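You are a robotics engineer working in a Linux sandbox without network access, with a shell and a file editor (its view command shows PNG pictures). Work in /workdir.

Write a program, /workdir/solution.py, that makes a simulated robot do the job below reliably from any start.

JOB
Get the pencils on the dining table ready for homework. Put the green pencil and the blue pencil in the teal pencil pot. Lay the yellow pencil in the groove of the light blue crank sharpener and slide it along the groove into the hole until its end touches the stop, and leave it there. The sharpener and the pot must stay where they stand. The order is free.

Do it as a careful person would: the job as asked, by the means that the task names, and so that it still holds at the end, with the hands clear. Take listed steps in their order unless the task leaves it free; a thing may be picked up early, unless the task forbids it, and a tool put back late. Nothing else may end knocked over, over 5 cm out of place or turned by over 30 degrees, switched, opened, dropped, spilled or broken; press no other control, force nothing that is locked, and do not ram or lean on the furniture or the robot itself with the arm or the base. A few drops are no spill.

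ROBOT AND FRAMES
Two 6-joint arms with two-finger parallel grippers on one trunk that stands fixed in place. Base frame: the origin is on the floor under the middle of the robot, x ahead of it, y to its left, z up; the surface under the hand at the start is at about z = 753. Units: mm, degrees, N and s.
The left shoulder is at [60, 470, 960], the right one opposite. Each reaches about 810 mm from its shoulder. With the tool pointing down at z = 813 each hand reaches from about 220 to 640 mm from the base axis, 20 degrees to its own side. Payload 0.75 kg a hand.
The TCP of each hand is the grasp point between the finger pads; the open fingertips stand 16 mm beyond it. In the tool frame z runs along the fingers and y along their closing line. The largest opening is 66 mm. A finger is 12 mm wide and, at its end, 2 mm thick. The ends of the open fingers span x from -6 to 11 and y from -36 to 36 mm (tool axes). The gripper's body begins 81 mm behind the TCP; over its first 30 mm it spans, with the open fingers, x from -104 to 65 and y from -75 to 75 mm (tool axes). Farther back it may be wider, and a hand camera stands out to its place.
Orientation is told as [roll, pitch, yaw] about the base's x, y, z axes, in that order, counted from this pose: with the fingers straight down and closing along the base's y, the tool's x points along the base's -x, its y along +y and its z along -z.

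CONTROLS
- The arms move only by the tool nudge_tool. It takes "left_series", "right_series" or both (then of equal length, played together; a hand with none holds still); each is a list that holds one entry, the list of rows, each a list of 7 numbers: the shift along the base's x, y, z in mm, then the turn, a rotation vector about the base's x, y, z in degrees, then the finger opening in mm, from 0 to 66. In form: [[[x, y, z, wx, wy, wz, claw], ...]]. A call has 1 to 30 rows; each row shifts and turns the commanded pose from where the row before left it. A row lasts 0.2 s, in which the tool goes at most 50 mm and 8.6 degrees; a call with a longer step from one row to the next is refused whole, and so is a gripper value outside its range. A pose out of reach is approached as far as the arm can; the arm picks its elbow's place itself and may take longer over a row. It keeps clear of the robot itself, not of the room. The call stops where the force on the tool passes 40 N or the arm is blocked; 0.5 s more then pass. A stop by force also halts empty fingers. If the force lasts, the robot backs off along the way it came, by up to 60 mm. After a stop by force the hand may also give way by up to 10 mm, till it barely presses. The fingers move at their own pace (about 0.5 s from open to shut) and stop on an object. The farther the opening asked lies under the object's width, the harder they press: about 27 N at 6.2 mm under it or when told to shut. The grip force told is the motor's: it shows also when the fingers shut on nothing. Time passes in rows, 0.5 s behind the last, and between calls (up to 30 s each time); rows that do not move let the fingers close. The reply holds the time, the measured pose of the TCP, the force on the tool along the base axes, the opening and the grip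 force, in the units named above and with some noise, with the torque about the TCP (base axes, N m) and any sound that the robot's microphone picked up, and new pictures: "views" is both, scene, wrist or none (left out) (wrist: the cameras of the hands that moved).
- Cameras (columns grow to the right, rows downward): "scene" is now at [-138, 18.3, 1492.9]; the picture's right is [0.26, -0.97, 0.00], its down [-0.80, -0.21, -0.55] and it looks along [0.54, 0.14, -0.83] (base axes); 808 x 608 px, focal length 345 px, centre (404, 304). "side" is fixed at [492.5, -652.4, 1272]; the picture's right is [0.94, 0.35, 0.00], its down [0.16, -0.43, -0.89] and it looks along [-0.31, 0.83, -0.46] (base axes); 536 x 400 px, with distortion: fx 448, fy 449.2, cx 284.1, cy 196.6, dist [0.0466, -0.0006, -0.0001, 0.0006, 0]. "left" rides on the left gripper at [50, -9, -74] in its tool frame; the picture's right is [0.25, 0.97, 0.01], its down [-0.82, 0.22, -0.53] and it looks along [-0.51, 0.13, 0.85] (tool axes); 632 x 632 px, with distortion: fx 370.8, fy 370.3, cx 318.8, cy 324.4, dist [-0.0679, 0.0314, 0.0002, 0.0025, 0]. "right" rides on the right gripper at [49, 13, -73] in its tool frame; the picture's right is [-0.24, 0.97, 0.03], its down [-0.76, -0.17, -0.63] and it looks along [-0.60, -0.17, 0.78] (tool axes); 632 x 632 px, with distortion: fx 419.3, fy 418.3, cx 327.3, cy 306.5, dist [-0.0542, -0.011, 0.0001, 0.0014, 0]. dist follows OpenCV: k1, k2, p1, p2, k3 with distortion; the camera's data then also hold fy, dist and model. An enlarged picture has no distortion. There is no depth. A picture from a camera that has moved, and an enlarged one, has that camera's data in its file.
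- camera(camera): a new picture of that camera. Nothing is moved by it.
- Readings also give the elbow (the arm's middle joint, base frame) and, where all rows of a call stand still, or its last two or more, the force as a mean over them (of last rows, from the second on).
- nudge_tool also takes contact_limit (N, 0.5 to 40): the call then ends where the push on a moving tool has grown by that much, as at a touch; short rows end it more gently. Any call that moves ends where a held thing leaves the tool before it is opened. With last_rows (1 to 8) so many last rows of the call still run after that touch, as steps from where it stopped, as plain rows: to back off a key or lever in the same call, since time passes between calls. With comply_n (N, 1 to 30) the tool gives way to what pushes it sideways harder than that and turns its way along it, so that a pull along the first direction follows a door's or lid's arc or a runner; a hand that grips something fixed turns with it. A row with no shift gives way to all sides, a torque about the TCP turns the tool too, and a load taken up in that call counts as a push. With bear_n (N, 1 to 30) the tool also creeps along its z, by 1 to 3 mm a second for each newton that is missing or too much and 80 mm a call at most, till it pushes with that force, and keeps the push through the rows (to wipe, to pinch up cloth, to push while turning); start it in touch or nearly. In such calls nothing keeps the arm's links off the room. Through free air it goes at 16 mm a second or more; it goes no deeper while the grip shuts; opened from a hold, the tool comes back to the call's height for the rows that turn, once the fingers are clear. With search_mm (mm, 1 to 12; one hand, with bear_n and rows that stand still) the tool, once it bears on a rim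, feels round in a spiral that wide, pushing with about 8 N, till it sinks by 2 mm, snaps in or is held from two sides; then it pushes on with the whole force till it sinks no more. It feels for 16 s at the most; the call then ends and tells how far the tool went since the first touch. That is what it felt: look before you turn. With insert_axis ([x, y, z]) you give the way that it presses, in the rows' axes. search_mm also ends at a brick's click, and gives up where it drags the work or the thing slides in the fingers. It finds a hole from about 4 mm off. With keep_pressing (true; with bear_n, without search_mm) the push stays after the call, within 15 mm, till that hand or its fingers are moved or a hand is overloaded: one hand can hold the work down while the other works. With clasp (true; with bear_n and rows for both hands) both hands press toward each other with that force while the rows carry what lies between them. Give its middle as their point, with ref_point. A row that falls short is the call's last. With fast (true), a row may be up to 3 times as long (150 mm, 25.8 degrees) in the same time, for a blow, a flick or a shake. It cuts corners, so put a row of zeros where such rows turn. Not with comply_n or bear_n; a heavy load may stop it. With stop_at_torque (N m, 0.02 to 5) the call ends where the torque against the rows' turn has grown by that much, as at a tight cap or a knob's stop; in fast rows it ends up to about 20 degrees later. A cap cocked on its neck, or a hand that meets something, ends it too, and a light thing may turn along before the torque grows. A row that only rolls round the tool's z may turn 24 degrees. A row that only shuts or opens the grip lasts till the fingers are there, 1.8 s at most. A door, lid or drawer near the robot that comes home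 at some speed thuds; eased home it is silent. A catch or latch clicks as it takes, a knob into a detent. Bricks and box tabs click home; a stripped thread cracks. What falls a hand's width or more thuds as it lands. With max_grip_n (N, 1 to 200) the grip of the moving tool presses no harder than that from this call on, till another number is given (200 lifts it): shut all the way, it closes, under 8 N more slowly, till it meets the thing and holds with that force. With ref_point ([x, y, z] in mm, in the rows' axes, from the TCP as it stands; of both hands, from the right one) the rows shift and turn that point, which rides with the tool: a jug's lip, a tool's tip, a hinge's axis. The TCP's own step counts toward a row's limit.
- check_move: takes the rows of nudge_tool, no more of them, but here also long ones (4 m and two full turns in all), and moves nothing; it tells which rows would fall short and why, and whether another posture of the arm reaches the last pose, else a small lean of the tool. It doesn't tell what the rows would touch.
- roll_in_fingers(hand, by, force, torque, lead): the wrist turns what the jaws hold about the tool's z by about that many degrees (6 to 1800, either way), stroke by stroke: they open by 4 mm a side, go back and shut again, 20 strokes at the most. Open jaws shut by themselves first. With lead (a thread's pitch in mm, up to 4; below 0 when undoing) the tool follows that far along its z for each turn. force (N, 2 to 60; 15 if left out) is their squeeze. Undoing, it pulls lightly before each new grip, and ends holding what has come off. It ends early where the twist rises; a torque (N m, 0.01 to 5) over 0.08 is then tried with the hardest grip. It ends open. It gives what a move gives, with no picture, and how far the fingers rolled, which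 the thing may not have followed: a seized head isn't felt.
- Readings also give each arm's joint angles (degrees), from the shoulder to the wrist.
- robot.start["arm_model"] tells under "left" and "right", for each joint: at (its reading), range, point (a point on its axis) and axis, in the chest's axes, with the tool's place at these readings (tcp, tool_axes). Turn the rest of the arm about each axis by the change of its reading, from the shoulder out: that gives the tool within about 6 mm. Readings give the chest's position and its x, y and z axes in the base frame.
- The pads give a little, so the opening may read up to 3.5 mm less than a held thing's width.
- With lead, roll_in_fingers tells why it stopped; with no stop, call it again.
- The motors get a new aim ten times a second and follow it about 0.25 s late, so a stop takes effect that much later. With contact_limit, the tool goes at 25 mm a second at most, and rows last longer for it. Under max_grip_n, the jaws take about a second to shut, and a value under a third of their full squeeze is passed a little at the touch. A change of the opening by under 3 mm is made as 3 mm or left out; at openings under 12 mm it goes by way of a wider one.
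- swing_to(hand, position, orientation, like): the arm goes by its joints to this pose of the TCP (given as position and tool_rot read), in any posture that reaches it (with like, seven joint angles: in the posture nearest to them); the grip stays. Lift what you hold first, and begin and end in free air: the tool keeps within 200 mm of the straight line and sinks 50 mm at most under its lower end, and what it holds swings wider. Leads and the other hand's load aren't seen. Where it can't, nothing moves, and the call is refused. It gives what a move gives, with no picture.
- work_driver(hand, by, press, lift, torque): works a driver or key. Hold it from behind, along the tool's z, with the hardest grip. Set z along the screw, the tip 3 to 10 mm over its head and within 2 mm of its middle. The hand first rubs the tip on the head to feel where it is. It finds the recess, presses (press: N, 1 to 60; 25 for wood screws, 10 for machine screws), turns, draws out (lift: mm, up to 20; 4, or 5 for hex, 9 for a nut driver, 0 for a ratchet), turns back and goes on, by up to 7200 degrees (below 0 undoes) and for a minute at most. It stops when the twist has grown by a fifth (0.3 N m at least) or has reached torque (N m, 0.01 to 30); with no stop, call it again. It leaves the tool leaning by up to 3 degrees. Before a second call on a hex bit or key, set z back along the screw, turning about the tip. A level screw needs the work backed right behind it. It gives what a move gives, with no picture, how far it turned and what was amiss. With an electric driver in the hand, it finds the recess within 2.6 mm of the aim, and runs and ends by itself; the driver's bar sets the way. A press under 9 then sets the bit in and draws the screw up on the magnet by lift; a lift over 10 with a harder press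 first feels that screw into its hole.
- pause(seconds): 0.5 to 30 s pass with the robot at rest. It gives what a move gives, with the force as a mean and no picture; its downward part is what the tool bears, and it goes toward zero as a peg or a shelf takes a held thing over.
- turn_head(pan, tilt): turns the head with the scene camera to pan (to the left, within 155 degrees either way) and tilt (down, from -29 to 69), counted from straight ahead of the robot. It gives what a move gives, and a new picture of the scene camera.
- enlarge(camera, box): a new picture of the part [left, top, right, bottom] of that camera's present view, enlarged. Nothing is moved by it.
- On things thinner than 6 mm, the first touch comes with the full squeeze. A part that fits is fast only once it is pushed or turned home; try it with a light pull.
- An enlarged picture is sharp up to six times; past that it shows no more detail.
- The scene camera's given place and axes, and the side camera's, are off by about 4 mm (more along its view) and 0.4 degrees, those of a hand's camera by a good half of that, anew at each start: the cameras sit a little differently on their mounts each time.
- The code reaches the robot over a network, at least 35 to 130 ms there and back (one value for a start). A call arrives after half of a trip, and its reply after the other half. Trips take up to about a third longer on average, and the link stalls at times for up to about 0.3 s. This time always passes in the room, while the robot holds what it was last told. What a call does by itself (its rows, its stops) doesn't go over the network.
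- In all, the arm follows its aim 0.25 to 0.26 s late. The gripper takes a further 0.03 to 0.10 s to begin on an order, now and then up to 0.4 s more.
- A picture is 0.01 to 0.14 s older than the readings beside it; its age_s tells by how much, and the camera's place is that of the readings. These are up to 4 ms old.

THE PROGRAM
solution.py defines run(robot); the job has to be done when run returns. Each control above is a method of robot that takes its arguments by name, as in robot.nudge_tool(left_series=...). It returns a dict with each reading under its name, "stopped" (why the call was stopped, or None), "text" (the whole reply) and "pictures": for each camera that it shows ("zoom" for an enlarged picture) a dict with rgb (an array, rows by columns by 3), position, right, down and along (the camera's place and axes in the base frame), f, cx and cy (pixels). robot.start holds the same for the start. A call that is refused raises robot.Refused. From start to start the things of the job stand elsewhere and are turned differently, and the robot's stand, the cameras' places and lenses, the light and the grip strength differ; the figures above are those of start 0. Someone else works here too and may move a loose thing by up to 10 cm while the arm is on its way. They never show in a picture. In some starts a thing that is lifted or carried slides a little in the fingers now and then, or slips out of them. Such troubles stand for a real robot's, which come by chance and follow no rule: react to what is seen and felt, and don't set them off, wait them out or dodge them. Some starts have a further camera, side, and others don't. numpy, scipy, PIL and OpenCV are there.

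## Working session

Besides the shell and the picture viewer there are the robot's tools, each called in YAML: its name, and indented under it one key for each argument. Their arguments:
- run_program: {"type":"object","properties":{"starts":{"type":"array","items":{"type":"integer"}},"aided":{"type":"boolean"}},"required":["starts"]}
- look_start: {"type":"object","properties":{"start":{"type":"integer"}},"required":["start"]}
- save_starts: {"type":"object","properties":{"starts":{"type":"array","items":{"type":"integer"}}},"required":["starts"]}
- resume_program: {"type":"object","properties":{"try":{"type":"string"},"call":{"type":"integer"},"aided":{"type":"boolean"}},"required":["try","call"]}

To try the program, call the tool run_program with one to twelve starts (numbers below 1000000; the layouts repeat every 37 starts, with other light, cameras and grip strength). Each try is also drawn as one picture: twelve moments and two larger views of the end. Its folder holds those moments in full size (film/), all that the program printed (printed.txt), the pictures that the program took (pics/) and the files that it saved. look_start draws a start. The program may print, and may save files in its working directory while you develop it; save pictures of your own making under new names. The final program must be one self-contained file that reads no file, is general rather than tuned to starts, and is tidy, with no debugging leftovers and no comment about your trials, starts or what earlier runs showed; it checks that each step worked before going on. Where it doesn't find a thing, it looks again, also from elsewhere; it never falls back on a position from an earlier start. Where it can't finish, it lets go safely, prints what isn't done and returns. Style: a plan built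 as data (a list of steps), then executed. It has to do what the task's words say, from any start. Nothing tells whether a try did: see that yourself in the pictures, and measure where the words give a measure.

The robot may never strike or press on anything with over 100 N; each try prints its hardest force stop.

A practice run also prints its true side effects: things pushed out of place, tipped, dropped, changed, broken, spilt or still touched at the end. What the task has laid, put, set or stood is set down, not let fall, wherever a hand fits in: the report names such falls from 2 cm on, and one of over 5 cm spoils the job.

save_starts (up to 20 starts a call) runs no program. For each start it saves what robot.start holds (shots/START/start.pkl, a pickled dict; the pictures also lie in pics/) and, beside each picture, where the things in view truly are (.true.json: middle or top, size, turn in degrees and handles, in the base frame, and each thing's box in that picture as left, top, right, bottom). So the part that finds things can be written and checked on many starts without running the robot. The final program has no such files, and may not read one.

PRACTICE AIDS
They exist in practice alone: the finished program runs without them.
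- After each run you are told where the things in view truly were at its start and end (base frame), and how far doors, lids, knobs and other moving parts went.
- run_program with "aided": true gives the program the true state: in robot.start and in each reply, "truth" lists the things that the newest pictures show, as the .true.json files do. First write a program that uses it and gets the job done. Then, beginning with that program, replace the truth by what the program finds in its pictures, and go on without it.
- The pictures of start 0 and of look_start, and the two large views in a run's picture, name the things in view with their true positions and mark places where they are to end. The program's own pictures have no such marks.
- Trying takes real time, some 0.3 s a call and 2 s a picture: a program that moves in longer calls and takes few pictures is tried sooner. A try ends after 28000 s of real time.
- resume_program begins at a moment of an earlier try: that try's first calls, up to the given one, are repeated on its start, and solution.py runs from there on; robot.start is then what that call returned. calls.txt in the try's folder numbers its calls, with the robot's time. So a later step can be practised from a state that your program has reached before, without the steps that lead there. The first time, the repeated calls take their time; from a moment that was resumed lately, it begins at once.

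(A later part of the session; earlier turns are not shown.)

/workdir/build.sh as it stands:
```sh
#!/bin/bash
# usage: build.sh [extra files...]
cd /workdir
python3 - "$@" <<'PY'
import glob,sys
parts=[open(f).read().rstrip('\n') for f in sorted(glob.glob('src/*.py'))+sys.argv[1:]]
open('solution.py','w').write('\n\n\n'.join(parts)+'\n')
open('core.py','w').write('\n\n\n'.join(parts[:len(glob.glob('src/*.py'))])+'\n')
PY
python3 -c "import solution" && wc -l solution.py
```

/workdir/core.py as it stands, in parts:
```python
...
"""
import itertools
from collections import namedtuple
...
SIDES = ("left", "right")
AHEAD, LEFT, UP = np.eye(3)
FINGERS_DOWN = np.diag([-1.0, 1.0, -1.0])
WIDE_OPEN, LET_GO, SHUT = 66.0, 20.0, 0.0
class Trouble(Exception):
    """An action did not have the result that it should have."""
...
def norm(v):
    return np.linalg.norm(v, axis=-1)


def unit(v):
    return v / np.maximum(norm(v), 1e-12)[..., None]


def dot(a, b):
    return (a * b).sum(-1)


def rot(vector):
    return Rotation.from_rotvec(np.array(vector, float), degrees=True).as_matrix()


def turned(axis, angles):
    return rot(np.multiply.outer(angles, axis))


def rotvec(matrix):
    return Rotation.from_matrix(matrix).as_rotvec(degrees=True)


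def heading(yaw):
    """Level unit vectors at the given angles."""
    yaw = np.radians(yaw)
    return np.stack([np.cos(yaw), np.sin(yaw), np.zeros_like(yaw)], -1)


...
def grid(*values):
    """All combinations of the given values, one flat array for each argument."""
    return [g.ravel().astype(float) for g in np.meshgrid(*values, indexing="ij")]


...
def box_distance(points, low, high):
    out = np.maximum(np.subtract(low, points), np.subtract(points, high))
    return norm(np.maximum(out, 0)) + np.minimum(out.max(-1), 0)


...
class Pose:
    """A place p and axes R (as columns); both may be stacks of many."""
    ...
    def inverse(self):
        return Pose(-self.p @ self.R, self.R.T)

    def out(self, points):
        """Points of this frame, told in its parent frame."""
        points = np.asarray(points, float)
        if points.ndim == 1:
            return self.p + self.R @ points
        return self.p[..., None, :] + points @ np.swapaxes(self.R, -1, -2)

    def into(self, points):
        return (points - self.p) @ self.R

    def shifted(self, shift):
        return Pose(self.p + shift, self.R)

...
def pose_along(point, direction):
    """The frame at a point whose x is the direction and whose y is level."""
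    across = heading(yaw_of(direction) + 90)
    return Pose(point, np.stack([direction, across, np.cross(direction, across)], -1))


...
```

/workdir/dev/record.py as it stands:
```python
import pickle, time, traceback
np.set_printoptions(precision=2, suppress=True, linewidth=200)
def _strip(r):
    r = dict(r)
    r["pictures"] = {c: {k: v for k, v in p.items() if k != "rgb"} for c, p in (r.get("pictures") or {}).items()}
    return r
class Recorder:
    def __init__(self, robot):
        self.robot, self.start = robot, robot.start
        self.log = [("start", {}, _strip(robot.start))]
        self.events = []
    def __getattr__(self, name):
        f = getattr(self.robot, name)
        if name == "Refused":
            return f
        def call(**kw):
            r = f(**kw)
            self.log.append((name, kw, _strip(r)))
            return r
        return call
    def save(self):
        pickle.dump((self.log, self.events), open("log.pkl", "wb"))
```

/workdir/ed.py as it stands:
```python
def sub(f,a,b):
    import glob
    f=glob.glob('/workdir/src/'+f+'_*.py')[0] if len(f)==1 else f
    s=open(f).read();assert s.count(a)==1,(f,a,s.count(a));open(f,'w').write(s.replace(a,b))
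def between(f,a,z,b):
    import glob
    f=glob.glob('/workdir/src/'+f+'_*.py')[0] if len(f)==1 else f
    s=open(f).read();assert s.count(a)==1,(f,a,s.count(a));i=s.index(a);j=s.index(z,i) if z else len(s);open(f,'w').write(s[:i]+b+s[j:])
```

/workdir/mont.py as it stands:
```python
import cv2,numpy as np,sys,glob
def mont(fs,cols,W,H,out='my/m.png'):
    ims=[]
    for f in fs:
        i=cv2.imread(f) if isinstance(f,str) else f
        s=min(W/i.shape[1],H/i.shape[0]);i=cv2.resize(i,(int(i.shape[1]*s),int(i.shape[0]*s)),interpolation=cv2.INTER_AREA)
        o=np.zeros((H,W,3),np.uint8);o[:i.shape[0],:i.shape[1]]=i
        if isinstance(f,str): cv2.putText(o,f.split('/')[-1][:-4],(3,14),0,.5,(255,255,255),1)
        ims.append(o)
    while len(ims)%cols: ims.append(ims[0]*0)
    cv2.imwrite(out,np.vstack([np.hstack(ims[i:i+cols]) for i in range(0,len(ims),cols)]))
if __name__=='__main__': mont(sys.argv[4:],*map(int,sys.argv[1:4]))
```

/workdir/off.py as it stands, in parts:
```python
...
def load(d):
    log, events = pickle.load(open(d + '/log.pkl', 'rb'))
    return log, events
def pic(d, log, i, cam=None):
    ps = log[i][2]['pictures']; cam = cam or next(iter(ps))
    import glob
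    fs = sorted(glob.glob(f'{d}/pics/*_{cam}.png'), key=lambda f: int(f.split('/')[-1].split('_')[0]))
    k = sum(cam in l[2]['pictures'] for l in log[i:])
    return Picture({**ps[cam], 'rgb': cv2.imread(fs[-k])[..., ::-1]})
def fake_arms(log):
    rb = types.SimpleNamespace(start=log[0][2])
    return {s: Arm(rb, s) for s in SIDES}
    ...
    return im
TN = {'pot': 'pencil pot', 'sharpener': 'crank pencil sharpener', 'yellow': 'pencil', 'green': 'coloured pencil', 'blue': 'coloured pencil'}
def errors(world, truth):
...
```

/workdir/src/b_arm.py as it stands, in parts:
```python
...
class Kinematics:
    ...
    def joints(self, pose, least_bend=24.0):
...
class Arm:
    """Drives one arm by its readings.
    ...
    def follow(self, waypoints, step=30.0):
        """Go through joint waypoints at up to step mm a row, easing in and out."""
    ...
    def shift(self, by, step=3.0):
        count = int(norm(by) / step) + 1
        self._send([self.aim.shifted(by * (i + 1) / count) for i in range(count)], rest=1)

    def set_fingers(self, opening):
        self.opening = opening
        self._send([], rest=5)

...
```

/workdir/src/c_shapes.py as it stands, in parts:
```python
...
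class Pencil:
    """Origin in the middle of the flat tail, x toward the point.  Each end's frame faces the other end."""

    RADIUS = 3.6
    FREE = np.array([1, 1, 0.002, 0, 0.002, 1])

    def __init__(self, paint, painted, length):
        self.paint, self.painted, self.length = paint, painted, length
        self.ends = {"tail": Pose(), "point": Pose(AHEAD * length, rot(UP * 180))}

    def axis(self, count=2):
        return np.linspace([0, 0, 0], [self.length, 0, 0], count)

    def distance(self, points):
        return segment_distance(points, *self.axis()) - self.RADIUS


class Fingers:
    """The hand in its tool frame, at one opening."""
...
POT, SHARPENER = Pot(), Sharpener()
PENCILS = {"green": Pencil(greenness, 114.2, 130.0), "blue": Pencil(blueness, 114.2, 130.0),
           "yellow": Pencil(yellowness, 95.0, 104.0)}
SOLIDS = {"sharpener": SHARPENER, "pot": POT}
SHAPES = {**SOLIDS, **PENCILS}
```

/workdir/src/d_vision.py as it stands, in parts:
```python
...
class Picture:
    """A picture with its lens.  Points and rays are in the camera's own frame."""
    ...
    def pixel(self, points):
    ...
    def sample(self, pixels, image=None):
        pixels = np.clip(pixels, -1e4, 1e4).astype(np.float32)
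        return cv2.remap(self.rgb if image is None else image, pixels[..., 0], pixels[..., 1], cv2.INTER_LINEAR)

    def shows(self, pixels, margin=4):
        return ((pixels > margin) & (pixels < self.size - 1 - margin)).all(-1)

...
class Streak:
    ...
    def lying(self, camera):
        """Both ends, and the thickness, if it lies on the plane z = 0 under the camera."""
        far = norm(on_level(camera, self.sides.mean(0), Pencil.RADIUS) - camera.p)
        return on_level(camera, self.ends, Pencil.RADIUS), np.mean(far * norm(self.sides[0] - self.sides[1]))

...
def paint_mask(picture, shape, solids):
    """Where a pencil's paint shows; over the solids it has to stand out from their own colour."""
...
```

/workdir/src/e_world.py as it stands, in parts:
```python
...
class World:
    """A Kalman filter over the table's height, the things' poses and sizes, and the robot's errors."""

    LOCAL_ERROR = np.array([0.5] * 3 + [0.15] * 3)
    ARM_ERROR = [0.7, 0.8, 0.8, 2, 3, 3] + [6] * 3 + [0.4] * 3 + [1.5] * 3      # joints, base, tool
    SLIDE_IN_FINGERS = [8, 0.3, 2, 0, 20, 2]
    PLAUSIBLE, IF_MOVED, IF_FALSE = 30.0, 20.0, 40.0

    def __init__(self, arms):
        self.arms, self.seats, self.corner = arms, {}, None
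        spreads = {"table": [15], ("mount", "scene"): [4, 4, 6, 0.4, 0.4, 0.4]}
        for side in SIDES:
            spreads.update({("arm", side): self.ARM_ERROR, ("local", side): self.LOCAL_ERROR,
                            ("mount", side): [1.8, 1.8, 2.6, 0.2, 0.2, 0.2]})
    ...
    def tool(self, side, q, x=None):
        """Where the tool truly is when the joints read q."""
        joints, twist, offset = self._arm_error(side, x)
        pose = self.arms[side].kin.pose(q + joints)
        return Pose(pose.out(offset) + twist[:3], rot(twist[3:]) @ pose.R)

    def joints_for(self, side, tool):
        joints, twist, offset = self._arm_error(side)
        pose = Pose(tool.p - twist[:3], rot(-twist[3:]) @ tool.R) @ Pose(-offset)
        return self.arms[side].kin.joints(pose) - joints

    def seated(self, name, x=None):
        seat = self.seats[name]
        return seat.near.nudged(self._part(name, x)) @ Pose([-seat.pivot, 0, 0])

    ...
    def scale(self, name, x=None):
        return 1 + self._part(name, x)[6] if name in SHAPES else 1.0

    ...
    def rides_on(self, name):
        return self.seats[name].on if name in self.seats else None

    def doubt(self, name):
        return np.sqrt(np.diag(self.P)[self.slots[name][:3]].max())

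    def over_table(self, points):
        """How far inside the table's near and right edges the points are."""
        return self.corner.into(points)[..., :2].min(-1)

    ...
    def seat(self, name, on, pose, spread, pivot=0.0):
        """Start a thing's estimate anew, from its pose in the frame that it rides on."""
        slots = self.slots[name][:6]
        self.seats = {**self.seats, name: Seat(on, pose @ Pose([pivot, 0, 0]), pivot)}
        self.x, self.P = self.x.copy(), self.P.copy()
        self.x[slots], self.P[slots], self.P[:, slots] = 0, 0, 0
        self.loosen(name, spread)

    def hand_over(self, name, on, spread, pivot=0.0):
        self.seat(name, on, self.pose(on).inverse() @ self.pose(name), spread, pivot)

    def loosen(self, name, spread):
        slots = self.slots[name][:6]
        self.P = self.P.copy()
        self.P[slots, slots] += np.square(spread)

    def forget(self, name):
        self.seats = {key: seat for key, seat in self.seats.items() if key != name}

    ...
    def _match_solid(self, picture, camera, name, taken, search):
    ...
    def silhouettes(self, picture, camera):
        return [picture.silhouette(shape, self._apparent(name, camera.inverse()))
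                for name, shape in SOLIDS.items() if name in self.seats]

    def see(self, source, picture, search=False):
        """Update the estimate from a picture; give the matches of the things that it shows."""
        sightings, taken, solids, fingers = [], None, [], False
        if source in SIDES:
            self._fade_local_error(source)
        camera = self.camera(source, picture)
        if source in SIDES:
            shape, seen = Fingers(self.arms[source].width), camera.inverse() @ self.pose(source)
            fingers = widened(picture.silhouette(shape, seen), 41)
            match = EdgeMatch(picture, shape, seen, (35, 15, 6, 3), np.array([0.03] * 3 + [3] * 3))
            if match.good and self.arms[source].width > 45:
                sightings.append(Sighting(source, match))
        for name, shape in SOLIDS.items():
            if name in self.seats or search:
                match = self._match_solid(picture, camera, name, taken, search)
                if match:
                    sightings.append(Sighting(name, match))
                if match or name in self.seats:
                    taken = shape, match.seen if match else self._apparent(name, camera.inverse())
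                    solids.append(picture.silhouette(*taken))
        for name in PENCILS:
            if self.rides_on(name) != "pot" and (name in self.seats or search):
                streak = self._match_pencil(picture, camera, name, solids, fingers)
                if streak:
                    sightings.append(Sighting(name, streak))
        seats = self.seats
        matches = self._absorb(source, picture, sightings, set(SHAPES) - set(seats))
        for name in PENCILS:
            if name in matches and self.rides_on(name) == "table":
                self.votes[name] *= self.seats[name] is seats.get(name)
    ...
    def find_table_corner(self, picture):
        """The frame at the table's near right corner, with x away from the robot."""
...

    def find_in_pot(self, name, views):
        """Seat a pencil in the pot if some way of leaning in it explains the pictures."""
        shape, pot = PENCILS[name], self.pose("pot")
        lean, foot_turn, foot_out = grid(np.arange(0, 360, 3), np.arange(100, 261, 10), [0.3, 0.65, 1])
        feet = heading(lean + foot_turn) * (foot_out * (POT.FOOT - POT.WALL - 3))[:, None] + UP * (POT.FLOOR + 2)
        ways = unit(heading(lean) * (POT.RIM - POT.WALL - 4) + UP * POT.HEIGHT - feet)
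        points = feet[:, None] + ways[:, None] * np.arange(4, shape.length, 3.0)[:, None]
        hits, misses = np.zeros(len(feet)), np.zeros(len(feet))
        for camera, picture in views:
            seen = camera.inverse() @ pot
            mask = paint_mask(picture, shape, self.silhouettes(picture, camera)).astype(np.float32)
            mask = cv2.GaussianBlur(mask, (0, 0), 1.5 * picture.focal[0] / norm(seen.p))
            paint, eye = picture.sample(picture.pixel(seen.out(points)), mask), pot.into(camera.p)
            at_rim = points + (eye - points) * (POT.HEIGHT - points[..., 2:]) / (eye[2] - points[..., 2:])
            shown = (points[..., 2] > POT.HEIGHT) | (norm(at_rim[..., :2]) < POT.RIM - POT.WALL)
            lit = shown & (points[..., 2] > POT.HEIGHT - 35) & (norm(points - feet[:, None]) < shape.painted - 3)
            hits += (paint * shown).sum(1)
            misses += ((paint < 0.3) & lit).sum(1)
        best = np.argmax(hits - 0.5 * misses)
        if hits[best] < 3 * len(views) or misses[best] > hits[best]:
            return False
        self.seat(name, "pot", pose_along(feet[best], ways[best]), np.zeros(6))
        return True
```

```bash
cd /workdir && cat > src/f_planner.py <<'EOF'
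# ---------------------------------------------------------------------------- grasps and paths

PLATFORM = (-300, -700, 0), (200, 700, 792)
CHAIR = (200, -500, -300), (900, -15, 300)             # beside the table, from its near right corner
TIP_GAP = 0.2

# Where a pencil is to go: frames of its held end on a thing, each with a cost, how far over
# them the descent starts, and the holds (end, mm from it, cost) and finger pitches that suit.
Goal = namedtuple("Goal", "on places costs descent holds pitches")
# A way to pick a pencil up: grip is the tool's pose in the held end's frame, way points up from it.
Grasp = namedtuple("Grasp", "side end grip opening way")


def tool_axes(pitch, roll=0.0):
    """Fingers down across a level x, their tips pitched toward it."""
    return turned(AHEAD, roll) @ turned(-LEFT, pitch) @ np.diag([1.0, -1.0, -1.0])


def grip_pose(along, pitch, roll, skew, opening):
    """The tool astride a lying pencil, with its lowest corner just over the table."""
    corner = (np.abs(np.sin(np.radians(pitch))) * (Fingers.FRONT - Fingers.BACK)
              + np.abs(np.sin(np.radians(roll))) * opening) / 2
    between_tips = np.multiply.outer(along, AHEAD) + np.multiply.outer(corner + TIP_GAP - Pencil.LIES_AT, UP)
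    return Pose(between_tips, turned(UP, skew) @ tool_axes(pitch, roll)) @ Pose(-Fingers.END)


def room_cost(room):
    return np.where(room < 0, np.inf, 4 * np.maximum(1 - room / 8, 0) ** 2)


def cheapest(costs, further_cost):
    """The least total and its index; further_cost is asked only where it could matter."""
    best = np.inf, None
    for index in np.argsort(costs):
        if costs[index] >= best[0] - 0.2:
            break
        total = costs[index] + further_cost(index)
        if total < best[0]:
            best = total, index
    return best


class Planner:
    """Chooses grasps, places and paths that are in easy reach and clear of everything."""

    def __init__(self, world):
        self.world = world

    def strain(self, side, tool):
        return self.world.arms[side].kin.strain(self.world.joints_for(side, tool))

    def distance(self, points, apart_from):
        """From the points to the nearest thing other than the table top."""
        world = self.world
        found = [box_distance(points, *PLATFORM),
                 box_distance((world.pose("table") @ world.corner).into(points), *CHAIR)]
        found += [SHAPES[name].distance(world.pose(name).into(points) / world.scale(name))
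                  for name in world.seats if name != apart_from]
        return np.min(found, 0)

    def room(self, tools, opening, name=None, held=None, over_table=False):
        """The room to spare round the hand at each pose, and round a pencil whose end's frame is held."""
        points = Fingers(opening).points()
        slack = np.minimum(1 + 0.06 * norm(points - Fingers.END), 10)
        if held is not None:
            points = np.vstack([points, held.out(PENCILS[name].axis(20))])
            slack = np.r_[slack, np.full(20, Pencil.RADIUS - 1.5)]
        points = tools.out(points)
        distance = self.distance(points, name)
        if over_table:
            distance = np.minimum(distance, self.world.pose("table").into(points)[..., 2])
        return (distance - slack).min(-1)

    # Goals.

    def pot_goal(self, name):
        turn, lean, ahead, aside = grid(np.arange(0, 360, 15), [9, 18], [4, 11], [-11, 0, 11])
        down = unit(heading(turn) * np.tan(np.radians(lean))[:, None] - UP)
        feet = heading(turn) * ahead[:, None] + heading(turn + 90) * aside[:, None] + UP * (POT.FLOOR + 2)
        return Goal("pot", pose_along(feet - down * PENCILS[name].length, down), (18 - lean) / 20, POT.HEIGHT + 12,
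                    [("point", 23, 0), ("tail", 12, 1), ("tail", 22, 1.2)], [0, 12, 24, 34])

    def groove_goal(self, name):
        gaps = np.arange(9.0, 26, 3)
        along = (SHARPENER.FACE * self.world.scale("sharpener") - gaps
                 - PENCILS[name].length * self.world.scale(name))
        tails = np.outer(along, AHEAD) + UP * (self.world.groove_floor() + Pencil.LIES_AT)
        return Goal("sharpener", pose_along(tails, AHEAD + 0 * tails), np.abs(gaps - 18) / 10, 32,
                    [("tail", 12, 0), ("tail", 8, 0.6), ("tail", 19, 0.6)], [-15, -5, 5, 15, 25, 35])

    def table_goal(self, name, next_goal):
        """Free places on the table, near the pencil, where it can be picked up for the next goal."""
        world, shape = self.world, PENCILS[name]
        x, y, yaw = grid(np.arange(260, 540, 25), np.arange(-240, 340, 25), np.arange(0, 360, 30))
        lying = pose_along(np.stack([x, y, 0 * x + Pencil.LIES_AT], -1), heading(yaw)) @ Pose(-AHEAD * shape.length / 2)
        points = (world.pose("table") @ lying).out(shape.axis(8))
        free = (world.over_table(points).min(-1) > 35) & (self.distance(points, name).min(-1) > 25)
        lying, points = lying[free], points[free]
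        end, along, _ = next_goal.holds[0]
        grip = grip_pose(along, 15.0, 0.0, 0.0, LET_GO)
        tools = world.pose("table") @ lying @ shape.ends[end] @ grip
        costs = np.min([self.strain(side, tools) + self.best_place(side, name, grip, next_goal)[0]
                        for side in SIDES], 0)
        costs += norm(points - world.pose(name).out(shape.axis(8))).mean(-1) / 60
        best = np.argsort(costs)[:400]
        costs = np.minimum(costs[best] + room_cost(self.room(tools[best], LET_GO, name) - 6), 100)
        holds = [(end, along, abs(along - 30) / 40) for end in shape.ends for along in (14, 30, 48)]
        return Goal("table", lying[best], costs, 32, holds, [0, 18, 35])

    # Choices.

    def best_place(self, side, name, grip, goal, end="tail"):
        """The cost and the frame of the best of a goal's places for a pencil held with this grip."""
        places = goal.places @ PENCILS[name].ends[end] if goal.on == "table" else goal.places
        tools = self.world.pose(goal.on) @ places @ grip
        costs = goal.costs + self.strain(side, tools) + 0.3 * self.strain(side, tools.shifted(UP * goal.descent))

        def crowding(index):
            way_down = tools[index].shifted(np.linspace(0 * UP, UP * goal.descent, 8))
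            return room_cost(self.room(way_down, LET_GO, name, grip.inverse()).min())

        cost, index = cheapest(costs, crowding)
        return cost, None if index is None else places[index]

    def best_grasp(self, name, goal, sides=SIDES):
        """The best way to pick a pencil up for a goal, or None."""
        world, shape, pencil = self.world, PENCILS[name], self.world.pose(name)
        from_pot = (pencil.out(shape.axis(14)) - world.pose("pot").p) * [1, 1, 0]
        from_pot = from_pot[norm(from_pot).argmin()]
        way = UP + 0.15 * unit(from_pot) * (norm(from_pot) < POT.RIM + 15)
        pitch, roll, skew, opening = grid(goal.pitches, [0, -10, 10], [0, -10, 10, -20, 20], [LET_GO, 14])
        plain = (np.abs(pitch - np.median(goal.pitches)) / 40 + np.abs(roll) / 4 + (skew / 10) ** 2
                 + (LET_GO - opening) / 8 + np.where((np.abs(skew) > 10) & (opening < LET_GO), np.inf, 0))
        options = list(itertools.product(sides, goal.holds))
        costs = [plain + cost + self.strain(side, pencil @ shape.ends[end] @ grip_pose(along, pitch, roll, skew, opening))
                 for side, (end, along, cost) in options]

        def grasp(index):
            (side, (end, along, _)), i = options[index // len(pitch)], index % len(pitch)
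            return Grasp(side, end, grip_pose(along, pitch[i], roll[i], skew[i], opening[i]), opening[i], way)

        @functools.lru_cache(maxsize=None)
        def placing(option, pitch, roll):
            side, (end, along, _) = options[option]
            grip = grip_pose(along, pitch, roll, 0.0, 0.0)
            return grip.inverse(), self.best_place(side, name, grip, goal, end)[0]

        def further_cost(index):
            _, end, grip, opened, _ = grasp(index)
            held, cost = placing(index // len(pitch), pitch[index % len(pitch)], roll[index % len(pitch)])
            way_up = (pencil @ shape.ends[end] @ grip).shifted(np.outer([0, 20, 45], way))
            return cost + room_cost(self.room(way_up, opened, name, held).min()) if cost < np.inf else cost

        _, index = cheapest(np.concatenate(costs), further_cost)
        return None if index is None else grasp(index)

    def line(self, side, start, shift):
        shares = np.linspace(0, 1, int(norm(shift) / 25) + 2)
        return [self.world.joints_for(side, start.shifted(share * shift)) for share in shares]

    def route(self, side, target, opening, name=None):
        """Joint waypoints to a tool pose: up, across at the lowest level with room, and down."""
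        world, best = self.world, (-np.inf, None)
        start, held = world.pose(side), world.seated(name) if name else None
        for level in min(start.p[2], target.p[2]) + np.array([0, 25, 50, 80, 120, 160, 200, 250, 300]):
            waypoints = [*self.line(side, start, UP * max(level - start.p[2], 0)),
                         *self.line(side, target, UP * max(level - target.p[2], 0))[::-1]]
            path = np.vstack([np.linspace(a, b, int(np.abs((b - a) * [4, 4, 3, 2, 2, 1]).max() / 5) + 2)
                              for a, b in zip(waypoints, waypoints[1:])])
            tools = world.tool(side, path)
            room = self.room(tools, opening, name, held, over_table=True)
            wanted = 14.0
            for end in (0, -1):
                away = norm((tools.p - tools.p[end])[:, :2]) + norm(rotvec(tools.R @ tools.R[end].T))
                wanted = np.minimum(wanted, min(room[end], 3) - 2 + 0.15 * away)
            spare = (room - wanted).min()
            if spare >= 0:
                return waypoints
            best = max(best, (spare, waypoints), key=lambda pair: pair[0])
        if best[0] < -8:
            raise Trouble(f"the {side} hand has no clear way")
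        return best[1]
EOF
cat > src/g_worker.py <<'EOF'
# ---------------------------------------------------------------------------- actions

class Worker:
    """The looks, moves and checks that the steps of the plan are made of."""

    HEAD_VIEWS = [(0, 53), (20, 45), (-20, 62)]
    LOOKOUTS = [(350, 140, 0), (430, 60, 0), (480, 200, 0), (440, 120, 70), (330, 40, -40)]    # x, y outward, turn
    PARKED = np.array([250.0, 450.0, 1060.0])
    MIRROR = {"left": np.array([1, 1, 1]), "right": np.array([1, -1, 1])}
    PUSH_HEIGHT, PUSH_PITCH = 2.8, 10.0

    def __init__(self, robot):
        self.robot = robot
        self.arms = {side: Arm(robot, side) for side in SIDES}
        self.world = World(self.arms)
        self.planner = Planner(self.world)
        self.scene, self.parked, self.stopped_at = None, set(), {}
        for side in SIDES:
            self.world.see(side, Picture(robot.start["pictures"][side]))

    # Moving.

    def held_by(self, side):
        return next((name for name in PENCILS if self.world.rides_on(name) == side), None)

    def park(self, side):
        if side in self.parked:
            return
        arm, rest = self.arms[side], Pose(self.PARKED * self.MIRROR[side], FINGERS_DOWN)
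        if self.world.corner is None:
            arm.follow([arm.kin.joints(rest)], 45)
        else:
            arm.follow(self.planner.route(side, rest, arm.width, self.held_by(side)), 45)
        self.parked.add(side)

    def travel(self, side, target, opening):
        self.park(SIDES[side == SIDES[0]])
        arm, name = self.arms[side], self.held_by(side)
        waypoints = self.planner.route(side, target, max(opening, arm.width), name)
        self.parked.discard(side)
        arm.opening = opening
        arm.follow(waypoints, 25 if name else 40)

    def move_by(self, side, shift):
        self.arms[side].follow(self.planner.line(side, self.world.pose(side), shift), 12)

    def move_to(self, side, target):
        self.arms[side].follow([self.world.joints_for(side, target)], 8)

    def shift_to(self, side, target, point):
        """Shift the tool so that a point of it gets to where the target pose has it."""
        self.arms[side].shift(target.out(point) - self.world.pose(side).out(point))

    def lower_to(self, side, target, point):
        """The last millimetres down, until the point is there or a light touch holds it up."""
        unmet = 0.0
        for share in (0.6, 1, 1, 1, 1):
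            miss = target.out(point) - self.world.pose(side).out(point)
            if miss[2] > -0.4 or unmet > 3:
                break
            self.arms[side].shift(miss * [1, 1, share])
            unmet += (self.world.pose(side).out(point) - target.out(point))[2] + (1 - share) * miss[2]
        if (self.world.pose(side).out(point) - target.out(point))[2] > 5:
            raise Trouble(f"something holds the {side} hand up")

    # Looking.

    def zoom(self, points):
        pixels = self.scene.pixel(self.world.camera("scene", self.scene).into(points))
        box = np.clip([pixels.min(0), pixels.max(0)], 0, self.scene.size).ravel()
        return Picture(self.robot.enlarge(camera="scene", box=box.astype(int).tolist())["pictures"]["zoom"])

    def overview(self):
        return self.zoom(self.world.pose("table").out(np.stack(grid([200, 700], [-340, 380], [0, 100]), -1)))

    def close_up(self, name):
        middle = self.world.pose(name).out(SHAPES[name].MIDDLE)
        picture = self.zoom(middle + np.stack(grid([-130, 130], [-120, 120], [0]), -1))
        return picture, self.world.see("scene", picture)

    def look(self, side, *names, needed=True):
        """Look with a hand's camera and check that the named things are where they were."""
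        before = {name: self.world.pose(name).out(SHAPES[name].MIDDLE) for name in names}
        seats = self.world.seats
        for _ in range(2):
            matches = self.world.see(side, self.arms[side].picture())
            missing = [name for name in names if name not in matches]
            if not (missing and needed):
                break
        else:
            raise Trouble(f"the {side} camera does not show the {TITLES[missing[0]]}")
        for name in names:
            moved = norm(self.world.pose(name).out(SHAPES[name].MIDDLE) - before[name]) > 8
            if self.world.seats[name] is not seats[name] and (
                    moved or dot(self.world.seats[name].near.R[:, 0], seats[name].near.R[:, 0]) < 0.98):
                raise Trouble(f"the {TITLES[name]} is not where it was")
        return not missing

    def look_round(self, side, enough):
        """Look down on the table from one place after another until enough is known."""
        for x, y, turn in self.LOOKOUTS:
            mirror = self.MIRROR[side]
            target = self.world.pose("table") @ Pose(mirror * [x, y, 250], rot(UP * turn * mirror[1]) @ FINGERS_DOWN)
            if not enough():
                self.travel(side, target, WIDE_OPEN)
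                self.world.see(side, self.arms[side].picture(), search=True)

    def survey(self):
        """Clear the hands away and find out anew where everything is."""
        world = self.world
        for side in SIDES:
            self.park(side)
        for pan, tilt in self.HEAD_VIEWS:
            if self.scene is None:
                self.scene = Picture(self.robot.turn_head(pan=pan, tilt=tilt)["pictures"]["scene"])
            for name in PENCILS:
                world.forget(name)
            overview = self.overview()
            found = world.see("scene", overview, search=SOLIDS)
            world.find_table_corner(overview)
            if all(name in found for name in SOLIDS):
                break
            self.scene = None
        else:
            raise Trouble("the pot and the sharpener are not both in view")
        picture, _ = self.close_up("pot")
        for name in PENCILS:
            world.find_in_pot(name, "scene", picture)
        picture, _ = self.close_up("sharpener")
        for name in PENCILS:
            world.find_in_groove(name, "scene", picture)
        world.see("scene", overview, search=PENCILS)
        for name in PENCILS:
            if world.rides_on(name) == "table":
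                self.close_up(name)

    def find(self, name):
        for side in SIDES:
            self.look_round(side, lambda: name in self.world.seats)
        if name not in self.world.seats:
            raise Trouble(f"the {TITLES[name]} is nowhere to be seen")

    # Handling pencils.

    def pick_up(self, name, goal, grasp):
        """Look at the pencil from above, come down astride it, shut the fingers and lift it."""
        world, shape, side, arm = self.world, PENCILS[name], grasp.side, self.arms[grasp.side]

        def astride(gap):
            return (world.pose(name) @ shape.ends[grasp.end] @ grasp.grip).shifted(gap * grasp.way)

        self.look_round(side, lambda: world.doubt(("mount", side)) < 1.3)
        facing = astride(0).R
        self.travel(side, Pose(world.pose(name).out(shape.MIDDLE), facing) @ Pose([15, 0, -185]), WIDE_OPEN)
        self.look(side, name)
        world.see("scene", self.overview(), search=SOLIDS)
        grasp = self.planner.best_grasp(name, goal, [side]) or grasp
        self.travel(side, astride(45), grasp.opening)
        self.look(side, name)
        self.move_to(side, astride(24))
        self.look(side, name, needed=False)
        self.shift_to(side, astride(11), Fingers.END)
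        self.look(side, name, needed=False)
        if self.planner.room(astride(0), grasp.opening, name) < -2:
            raise Trouble(f"the hand has no room at the {TITLES[name]}")
        self.lower_to(side, astride(0), Fingers.END)
        arm.set_fingers(SHUT)
        if not 2.5 < arm.width < 9:
            raise Trouble(f"the fingers missed the {TITLES[name]}")
        world.take(name, side)
        self.move_by(side, 32 * grasp.way)
        self.look(side, name)
        return side

    def put_down(self, name, goal, side):
        """Carry the held pencil over its place, lower it until it rests and let it go."""
        world, shape, arm = self.world, PENCILS[name], self.arms[side]
        end = "tail" if world.seated(name).R[0, 0] > 0 else "point"
        watched = [goal.on] if goal.on in SOLIDS else []

        def grip():
            return (world.seated(name) @ shape.ends[end]).inverse()

        def over(gap):
            return (world.pose(goal.on) @ place @ grip()).shifted(UP * gap)

        def middle():
            return world.seated(name).out(shape.MIDDLE)

        world.see("scene", self.overview(), search=SOLIDS)
        _, place = self.planner.best_place(side, name, grip(), goal, end)
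        if place is None:
            raise Trouble(f"the {TITLES[name]} has no place in reach")
        self.travel(side, over(goal.descent), SHUT)
        for thing in watched:
            self.close_up(thing)
        self.look(side, *watched, needed=False)
        for gap in np.arange(goal.descent - 12, 15, -28):
            self.move_to(side, over(gap))
            self.look(side, *watched, needed=False)
        self.shift_to(side, over(12), middle())
        self.look(side, *watched, needed=False)
        self.lower_to(side, over(0), middle())
        self.look(side, *watched, needed=False)
        arm.set_fingers(LET_GO)
        world.hand_over(name, goal.on, 3 * Pencil.FREE)
        self.move_by(side, -40 * world.pose(side).R[:, 2])

    def bring(self, name, goal):
        """Take a pencil to a goal, by way of a handier place on the table if it lies badly."""
        self.find(name)
        grasp = self.planner.best_grasp(name, goal)
        if grasp is None:
            goal = self.planner.table_goal(name, goal)
            grasp = self.planner.best_grasp(name, goal)
        if grasp is None:
            raise Trouble(f"no hand can get at the {TITLES[name]}")
        self.put_down(name, goal, self.pick_up(name, goal, grasp))

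    def stand_in_pot(self, name):
        self.bring(name, self.planner.pot_goal(name))

    def lay_in_groove(self, name):
        self.bring(name, self.planner.groove_goal(name))

    def slide_to_stop(self, name):
        """Push the pencil's tail with shut fingers, in short steps, until it goes no farther."""
        world, shape = self.world, PENCILS[name]
        tip = np.array([Fingers.FRONT, 0, Fingers.TIP])
        home = SHARPENER.STOP * world.scale("sharpener") - shape.length * world.scale(name)

        def pushing(x, rise=0.0):
            at = Pose([x, 0, world.groove_floor() + self.PUSH_HEIGHT + rise], tool_axes(self.PUSH_PITCH))
            return world.pose("sharpener") @ at @ Pose(-tip)

        def tail():
            return world.seated(name).p[0]

        def tip_at():
            at = world.pose("sharpener").into(world.pose(side).out(tip))
            return at - UP * (world.groove_floor() + self.PUSH_HEIGHT)

        side = min(SIDES, key=lambda side: self.planner.strain(side, pushing(home)))
        first = min(tail(), SHARPENER.MOUTH)
        self.travel(side, pushing(first - 38, 24), SHUT)
        self.look(side, "sharpener", name)
        self.move_to(side, pushing(first - 22, 7))
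        self.look(side, "sharpener", name)
        self.shift_to(side, pushing(first - 12, 1.5), tip)
        self.look(side, "sharpener", name)
        in_vain = 0.0
        for _ in range(40):
            at, before = tip_at(), tail()
            step = np.clip((home - before) / 2, 1.0, 6.0)
            if at[0] + step > SHARPENER.MOUTH - 1 > at[0] and (abs(at[1]) > 2 or abs(at[2]) > 2.2):
                raise Trouble("the fingertips are not in line with the groove")
            self.shift_to(side, pushing(at[0] + step), tip)
            world.loosen(name, [8, 1, 0, 0, 0, 1])
            world.loosen("sharpener", [0.5, 0.2, 0, 0, 0, 0.1])
            self.look(side, "sharpener", name)
            stuck = tail() - before < 0.3 and tip_at()[0] > tail() - 2.5
            in_vain = in_vain + step if stuck else 0.0
            if in_vain >= (1.9 if tail() > home - 3 else 9):
                break
        self.move_by(side, world.pose("sharpener").R @ [-28, 0, 14])
        world.loosen(name, [2, 1, 0, 0, 0, 1])
        self.look(side, "sharpener", name, needed=False)
        if not in_vain or tail() < home - 4:
            raise Trouble(f"the {TITLES[name]} sticks {home - tail():.0f} mm short of the stop")
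        self.stopped_at[name] = tail()

    def let_go(self):
        """Back the hands off whatever they are at, and lay down what they hold."""
        for side, arm in self.arms.items():
            name = self.held_by(side)
            if name and arm.width < 2.5:
                self.world.forget(name)
                name = None
            if side in self.parked:
                continue
            if name is None and arm.opening == SHUT and arm.width > 2.5:
                arm.set_fingers(min(arm.width + 10, WIDE_OPEN))
            self.move_by(side, UP * 30)
            if name:
                self.put_down(name, self.planner.table_goal(name, self.planner.pot_goal(name)), side)

    # Checks, by the last survey.

    def is_in_pot(self, name):
        return self.world.rides_on(name) == "pot"

    def is_in_groove(self, name):
        return self.world.rides_on(name) == "sharpener"

    def is_at_stop(self, name):
        return self.is_in_groove(name) and self.world.seated(name).p[0] > self.stopped_at.get(name, np.inf) - 3
EOF
cat > src/h_plan.py <<'EOF'
# ---------------------------------------------------------------------------- the plan

Step = namedtuple("Step", "words pencil action check needs", defaults=[None])
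ROUNDS, TRIES = 3, 4


def build_plan():
    return [
        Step("put the green pencil in the pot", "green", Worker.stand_in_pot, Worker.is_in_pot),
        Step("put the blue pencil in the pot", "blue", Worker.stand_in_pot, Worker.is_in_pot),
        Step("lay the yellow pencil in the groove", "yellow", Worker.lay_in_groove, Worker.is_in_groove),
        Step("slide the yellow pencil to the stop", "yellow", Worker.slide_to_stop, Worker.is_at_stop,
             needs=Worker.is_in_groove),
    ]


def attempt(worker, action, *arguments):
    """Run an action; tell what troubled it, if anything did."""
    try:
        action(worker, *arguments)
        return True
    except (Trouble, worker.robot.Refused) as trouble:
        print(f"  {trouble}")
        return False


def take_stock(worker, troubled):
    """Free the hands and look over the table."""
    for _ in range(TRIES):
        troubled = (troubled and not attempt(worker, Worker.let_go)) or not attempt(worker, Worker.survey)
        if not troubled:
            break
    return not troubled


def execute(worker, plan):
    """Work at each step until its check holds; a step that won't come right waits for the next round."""
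    in_view = take_stock(worker, False)
    for _, step, _ in itertools.product(range(ROUNDS), plan, range(TRIES)):
        ready = step.needs is None or step.needs(worker, step.pencil)
        if in_view and ready and not step.check(worker, step.pencil):
            print(step.words)
            in_view = take_stock(worker, not attempt(worker, step.action, step.pencil))
    return [step for step in plan if not step.check(worker, step.pencil)]


def run(robot):
    left_over = execute(Worker(robot), build_plan())
    print("Not done: " + "; ".join(step.words for step in left_over) if left_over else "All done.")
EOF
python3 - <<'EOF'
from ed import *
sub('a','import itertools','import functools\nimport itertools')
sub('c','    RADIUS = 3.6\n','    RADIUS, LIES_AT = 3.6, 3.3\n')
sub('c','''        self.ends = {''','''        self.MIDDLE = AHEAD * length / 2
        self.ends = {''')
sub('c','SHAPES = {**SOLIDS, **PENCILS}','SHAPES = {**SOLIDS, **PENCILS}\nTITLES = {name: name + " pencil" * (name in PENCILS) for name in SHAPES}')
sub('d','self.sides.mean(0), Pencil.RADIUS)','self.sides.mean(0), Pencil.LIES_AT)')
sub('d','self.ends, Pencil.RADIUS)','self.ends, Pencil.LIES_AT)')
sub('e','''    def over_table(self''','''    def groove_floor(self):
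        return SHARPENER.FLOOR * self.scale("sharpener")

    def over_table(self''')
between('e','    def hand_over','    def loosen','''    def hand_over(self, name, on, spread):
        self.seat(name, on, self.pose(on).inverse() @ self.pose(name), spread)

    def take(self, name, side):
        """The fingers have shut on a pencil, which centres it and lines it up between them."""
        pose = self.pose(side).inverse() @ self.pose(name)
        pivot = (Fingers.END - pose.p) @ pose.R[:, 0]
        direction, across = unit(pose.R[:, 0] * [1, 0, 1]), LEFT * np.sign(pose.R[1, 1])
        gripped = Pose(pose.out(AHEAD * pivot) * [1, 0, 1], np.stack([direction, across, np.cross(direction, across)], -1))
        self.seat(name, side, gripped @ Pose(-AHEAD * pivot), self.SETTLING_IN_FINGERS, pivot)

''')
sub('e','    SLIDE_IN_FINGERS = [8, 0.3, 2, 0, 20, 2]','    SETTLING_IN_FINGERS, SLIDE_IN_FINGERS = [1, 0.5, 1, 0, 1.5, 2], [8, 0.3, 2, 0, 20, 2]')
sub('e','def see(self, source, picture, search=False):\n        """Update the estimate from a picture; give the matches of the things that it shows."""','def see(self, source, picture, search=()):\n        """Update the estimate from a picture, searching all of it for some things; give what it shows."""')
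sub('e','''            if name in self.seats or search:
                match = self._match_solid(picture, camera, name, taken, search)''','''            if name in self.seats or name in search:
                match = self._match_solid(picture, camera, name, taken, name in search)''')
sub('e','(name in self.seats or search):','(name in self.seats or name in search):')
between('e','    def find_in_pot',None,'''    def find_in_groove(self, name, source, picture):
        """Seat a pencil that is not yet found in the groove, if the picture shows it there."""
        if name in self.seats:
            return
        along_groove = Pose([SHARPENER.MOUTH, 0, self.groove_floor() + Pencil.LIES_AT])
        self.seat(name, "sharpener", along_groove, [25, 1.5, 0.2, 0, 0.2, 1.5], PENCILS[name].MIDDLE[0])
        if name not in self.see(source, picture) or abs(self.seated(name).out(PENCILS[name].MIDDLE)[1]) > 6:
            self.forget(name)

    def find_in_pot(self, name, source, picture):
        """Seat a pencil that is not yet found in the pot, if some way of leaning in it explains the picture."""
        if name in self.seats:
            return
        shape, pot, camera = PENCILS[name], self.pose("pot"), self.camera(source, picture)
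        lean, foot_turn, foot_out = grid(np.arange(0, 360, 3), np.arange(100, 261, 10), [0.3, 0.65, 1])
        feet = heading(lean + foot_turn) * (foot_out * (POT.FOOT - POT.WALL - 3))[:, None] + UP * (POT.FLOOR + 2)
        ways = unit(heading(lean) * (POT.RIM - POT.WALL - 4) + UP * POT.HEIGHT - feet)
        along = np.arange(4, shape.length, 3.0)
        points = feet[:, None] + ways[:, None] * along[:, None]
        seen, eye = camera.inverse() @ pot, pot.into(camera.p)
        mask = paint_mask(picture, shape, self.silhouettes(picture, camera)).astype(np.float32)
        mask = cv2.GaussianBlur(mask, (0, 0), 1.5 * picture.focal[0] / norm(seen.p))
        paint = picture.sample(picture.pixel(seen.out(points)), mask)
        at_rim = points + (eye - points) * (POT.HEIGHT - points[..., 2:]) / (eye[2] - points[..., 2:])
        shown = (points[..., 2] > POT.HEIGHT) | (norm(at_rim[..., :2]) < POT.RIM - POT.WALL)
        lit = shown & (points[..., 2] > POT.HEIGHT - 35) & (along < shape.painted - 3)
        hits, misses = (paint * shown).sum(1), ((paint < 0.3) & lit).sum(1)
        best = np.argmax(hits - 0.5 * misses)
        if hits[best] > 4 and misses[best] < 0.4 * lit[best].sum():
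            self.seat(name, "pot", pose_along(feet[best], ways[best]), np.zeros(6))
''')
sub('g','''                self.world.see(side, self.arms[side].picture(), search=True)
''','''                picture = self.arms[side].picture()
                self.world.see(side, picture)
                for name in PENCILS:
                    self.world.find_in_pot(name, side, picture)
                    self.world.find_in_groove(name, side, picture)
                if not enough():
                    self.world.see(side, picture, search=PENCILS)
''')
EOF
./build.sh
cat > t14.py <<'EOF'
from off import *
import json
def world_for(s):
    st=pickle.load(open(f'shots/{s}/start.pkl','rb'));A=fake_arms([(0,0,st)]);W=World(A);th={}
    for c in st['pictures']:
        for t in json.load(open(f'shots/{s}/pics/000_{c}.true.json'))['things']: th[(t['name'],tuple(t.get('centre',t.get('top'))))]=t
    cols=['green','blue']
    for t in th.values():
        if t['name']=='pencil pot': W.x[0]=t['foot_top_z'][0]-750;W.seat('pot','table',Pose(np.r_[t['centre'][:2],0]),0)
        if t['name'].startswith('crank'): W.seat('sharpener','table',Pose(np.r_[t['centre'][:2],0],rot(UP*(t['yaw']+90))),0)
        if t['name'].endswith('pencil'):
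            n='yellow' if t['name']=='pencil' else cols.pop();W.seat(n,'table',Pose(np.r_[t['centre'][:2],3.3],rot(UP*t['yaw']))@Pose(-PENCILS[n].MIDDLE),0)
    s=W.pose('sharpener').p;W.corner=Pose([s[0]-190,s[1]-410,0])
    return W
def desc(g):
    if g is None: return 'None'
    e=Rotation.from_matrix(g.grip.R@np.diag([1,-1,-1])).as_euler('ZXY',degrees=True)
    return '%s %s %d sk%d r%d p%d o%d'%(g.side[0],g.end,round(g.grip.out(Fingers.END)[0]),round(e[0]),round(e[1]),round(-e[2]),g.opening)
if __name__=='__main__':
  for s in range(20):
    W=world_for(s);P=Planner(W);o=[]
    for n in PENCILS:
        if n not in W.seats: continue
        t=time.time();goal=P.groove_goal(n) if n=='yellow' else P.pot_goal(n);g=P.best_grasp(n,goal);d=desc(g)
        if g is None: d+=' -> '+desc(P.best_grasp(n,P.table_goal(n,goal)))
        o.append('%s: %s %.1fs'%(n[0],d,time.time()-t))
    print(s,' | '.join(o))
EOF
python3 t14.py
```

```text
1597 solution.py
0 g: r point 23 sk0 r0 p12 o20 0.1s | b: None -> r point 48 sk0 r10 p0 o20 4.1s | y: l tail 19 sk10 r10 p15 o20 1.1s
1 g: r point 23 sk0 r0 p12 o20 0.0s | b: r point 23 sk0 r0 p0 o20 0.2s | y: None -> l point 30 sk0 r0 p35 o20 0.9s
2 g: l point 23 sk0 r0 p12 o20 0.0s | b: r point 23 sk0 r0 p12 o20 0.1s | y: l tail 12 sk0 r0 p5 o20 0.7s
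3 g: r point 23 sk0 r0 p12 o20 0.0s | b: r tail 12 sk0 r0 p0 o20 0.1s | y: l tail 12 sk0 r0 p-5 o20 0.6s
4 g: l point 23 sk0 r0 p12 o20 0.1s | b: r point 23 sk-10 r0 p0 o20 0.4s | y: l tail 12 sk10 r0 p-15 o20 0.7s
5 g: r point 23 sk0 r0 p24 o20 0.0s | b: r point 23 sk0 r0 p12 o20 0.0s | y: l tail 12 sk10 r0 p15 o14 1.2s
6 g: l tail 12 sk0 r0 p12 o20 0.0s | b: r point 23 sk-10 r0 p12 o20 0.6s | y: l tail 12 sk0 r0 p5 o20 0.7s
7 g: r point 23 sk0 r0 p12 o20 0.0s | b: r tail 12 sk0 r0 p34 o20 0.3s | y: l tail 19 sk0 r0 p-15 o20 0.2s
8 g: r point 23 sk0 r0 p12 o20 0.0s | b: r tail 12 sk0 r10 p0 o20 0.6s | y: l tail 12 sk-10 r10 p-15 o20 1.2s
9 g: l tail 22 sk0 r0 p24 o20 0.1s | b: r point 23 sk0 r0 p12 o20 0.0s | y: l tail 8 sk-10 r0 p25 o20 1.0s
10 g: r point 23 sk0 r10 p0 o20 0.7s | b: r tail 12 sk10 r0 p12 o20 0.4s | y: l tail 12 sk0 r0 p5 o20 0.6s
11 g: l point 23 sk0 r0 p12 o20 0.0s | b: l point 23 sk0 r0 p34 o20 0.0s | y: l tail 19 sk-20 r-10 p-15 o20 1.6s
12 g: r tail 22 sk0 r0 p0 o14 1.7s | b: r point 23 sk0 r0 p12 o20 0.0s | y: l tail 8 sk-10 r-10 p15 o20 2.3s
13 g: r point 23 sk0 r0 p12 o20 0.0s | b: r tail 12 sk0 r0 p34 o20 0.2s | y: l tail 12 sk10 r0 p5 o20 0.6s
14 g: r tail 12 sk0 r0 p12 o20 0.1s | b: r tail 12 sk0 r0 p12 o20 0.1s | y: l tail 12 sk0 r0 p5 o20 0.7s
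15 g: l point 23 sk0 r0 p12 o20 0.2s | b: r point 23 sk0 r0 p12 o20 0.0s | y: l tail 12 sk0 r0 p5 o20 0.7s
16 g: r point 23 sk-10 r0 p0 o20 0.2s | b: r tail 22 sk-10 r0 p12 o20 0.4s | y: l tail 12 sk0 r0 p-5 o20 0.7s
17 g: l point 23 sk-10 r0 p12 o20 0.2s | b: l tail 12 sk-10 r0 p12 o20 0.5s | y: l tail 12 sk0 r0 p15 o20 0.7s
18 g: l point 23 sk0 r0 p12 o20 0.1s | b: r point 23 sk0 r10 p12 o20 0.7s | y: l tail 12 sk0 r0 p-15 o20 0.6s
19 g: r point 23 sk0 r0 p0 o20 0.4s | b: r point 23 sk0 r0 p12 o20 0.1s | y: l tail 19 sk-10 r0 p-5 o20 1.7s
```

```bash
cd /workdir && cat > dev/hook.py <<'EOF'
_R = [None]; _W = [None]; _T = []
def _note(*a):
    _T.append("%d " % (len(_R[0].log) - 1) + " ".join(str(v) for v in a))
def _plain(seats):
    return {n: (s.on, s.near.p, s.near.R, s.pivot) for n, s in seats.items()}
def _snap(w):
    return dict(x=w.x.copy(), P=w.P.astype(np.float64), seats=_plain(w.seats), votes=dict(w.votes), lf={s: (p.p, p.R) for s, p in w.looked_from.items()},
                corner=None if w.corner is None else (w.corner.p, w.corner.R), arms={s: (a.reading.p, a.reading.R, a.q, a.width) for s, a in w.arms.items()})
def _state(w, side):
    t = w.pose(side); out = ["tipz %.1f" % (min(t.out([x, y * w.arms[side].width / 2, Fingers.TIP])[2] for x in (Fingers.BACK, Fingers.FRONT) for y in (-1, 1)) - w.pose("table").p[2]), "w %.1f" % w.arms[side].width]
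    for n in w.seats:
        rel = w.pose(n).into(t.out(Fingers.END)); on = w.rides_on(n)
        if n in PENCILS and on == side:
            s = w.seated(n); out.append("%s in hand %s pitch %.1f yaw %.1f" % (n[0], rel.round(1), np.degrees(np.arcsin(s.R[2, 0])), np.degrees(np.arcsin(s.R[1, 0]))))
            f = "sharpener" if n == "yellow" else "pot"; e = w.pose(f).into(w.pose(n).out(PENCILS[n].axis()))
            if norm(e[:, :2]).min() < 40: out.append("ends %s %s" % (e[0].round(1), e[1].round(1)))
        elif n in PENCILS and on == "table" and PENCILS[n].distance(rel) < 60: out.append("%s %s" % (n[0], rel.round(1)))
        elif n in PENCILS and on == "sharpener":
            out.append("tail %s tip %s sh %s" % (w.seated(n).p.round(2), w.pose("sharpener").into(t.out([Fingers.FRONT, 0, Fingers.TIP])).round(1), w.seated("sharpener").p[:2].round(1)))
    return " ".join(out)
_see = World.see
def see(self, source, picture, search=(), **kw):
    before = _snap(self); seats = self.seats; t = time.time()
    m = _see(self, source, picture, search, **kw)
    _R[0].events.append(dict(call=picture.call, source=source, search=list(search), kw=kw, before=before, after=_snap(self), found=list(m)))
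    _note(" see", source, "".join(n[0].upper() if n in self.seats and self.seats[n] is not seats.get(n) else n[0] for n in m), _state(self, source) if source in SIDES else "")
    return m
World.see = see
_pinit = Picture.__init__
def _pi(self, data):
    _pinit(self, data); self.call = len(_R[0].log) - 1 if _R[0] else 0
Picture.__init__ = _pi
def _wrap(name):
    f = getattr(Worker, name)
    def g(self, *a, **k):
        _W[0] = self
        extra = ["%s %s %s o%d" % (x.side, x.end, np.r_[x.grip.out(Fingers.END)[0], Rotation.from_matrix(x.grip.R @ np.diag([1, -1, -1])).as_euler('ZXY', degrees=True) * [1, 1, -1]].round(), x.opening) for x in a if isinstance(x, Grasp)]
        _note(name, *[x for x in a if isinstance(x, str)], *[x.on for x in a if isinstance(x, Goal)], *extra)
        try:
            r = f(self, *a, **k)
        except Trouble as e:
            _note("TROUBLE", e); raise
        if name == "lower_to": _note(" ->", _state(self.world, a[0]))
        if name == "survey": _note(" ->", {n: self.world.rides_on(n) for n in PENCILS})
        return r
    setattr(Worker, name, g)
for _n in "survey pick_up put_down lower_to slide_to_stop let_go".split(): _wrap(_n)
_shift = Arm.shift
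def shift(self, by, *a):
    p = self.reading.p; _shift(self, by, *a); _note("  shift", by.round(1), (self.reading.p - p).round(1))
Arm.shift = shift
_run = run
def run(robot):
    _R[0] = Recorder(robot); t = time.time()
    try:
        _run(_R[0])
    except Exception:
        traceback.print_exc()
    _R[0].save(); open("trace.txt", "w").write("\n".join(_T) + "\nreal %.0f s\n" % (time.time() - t))
EOF
./build.sh dev/record.py dev/hook.py
```

```text
1682 solution.py
```

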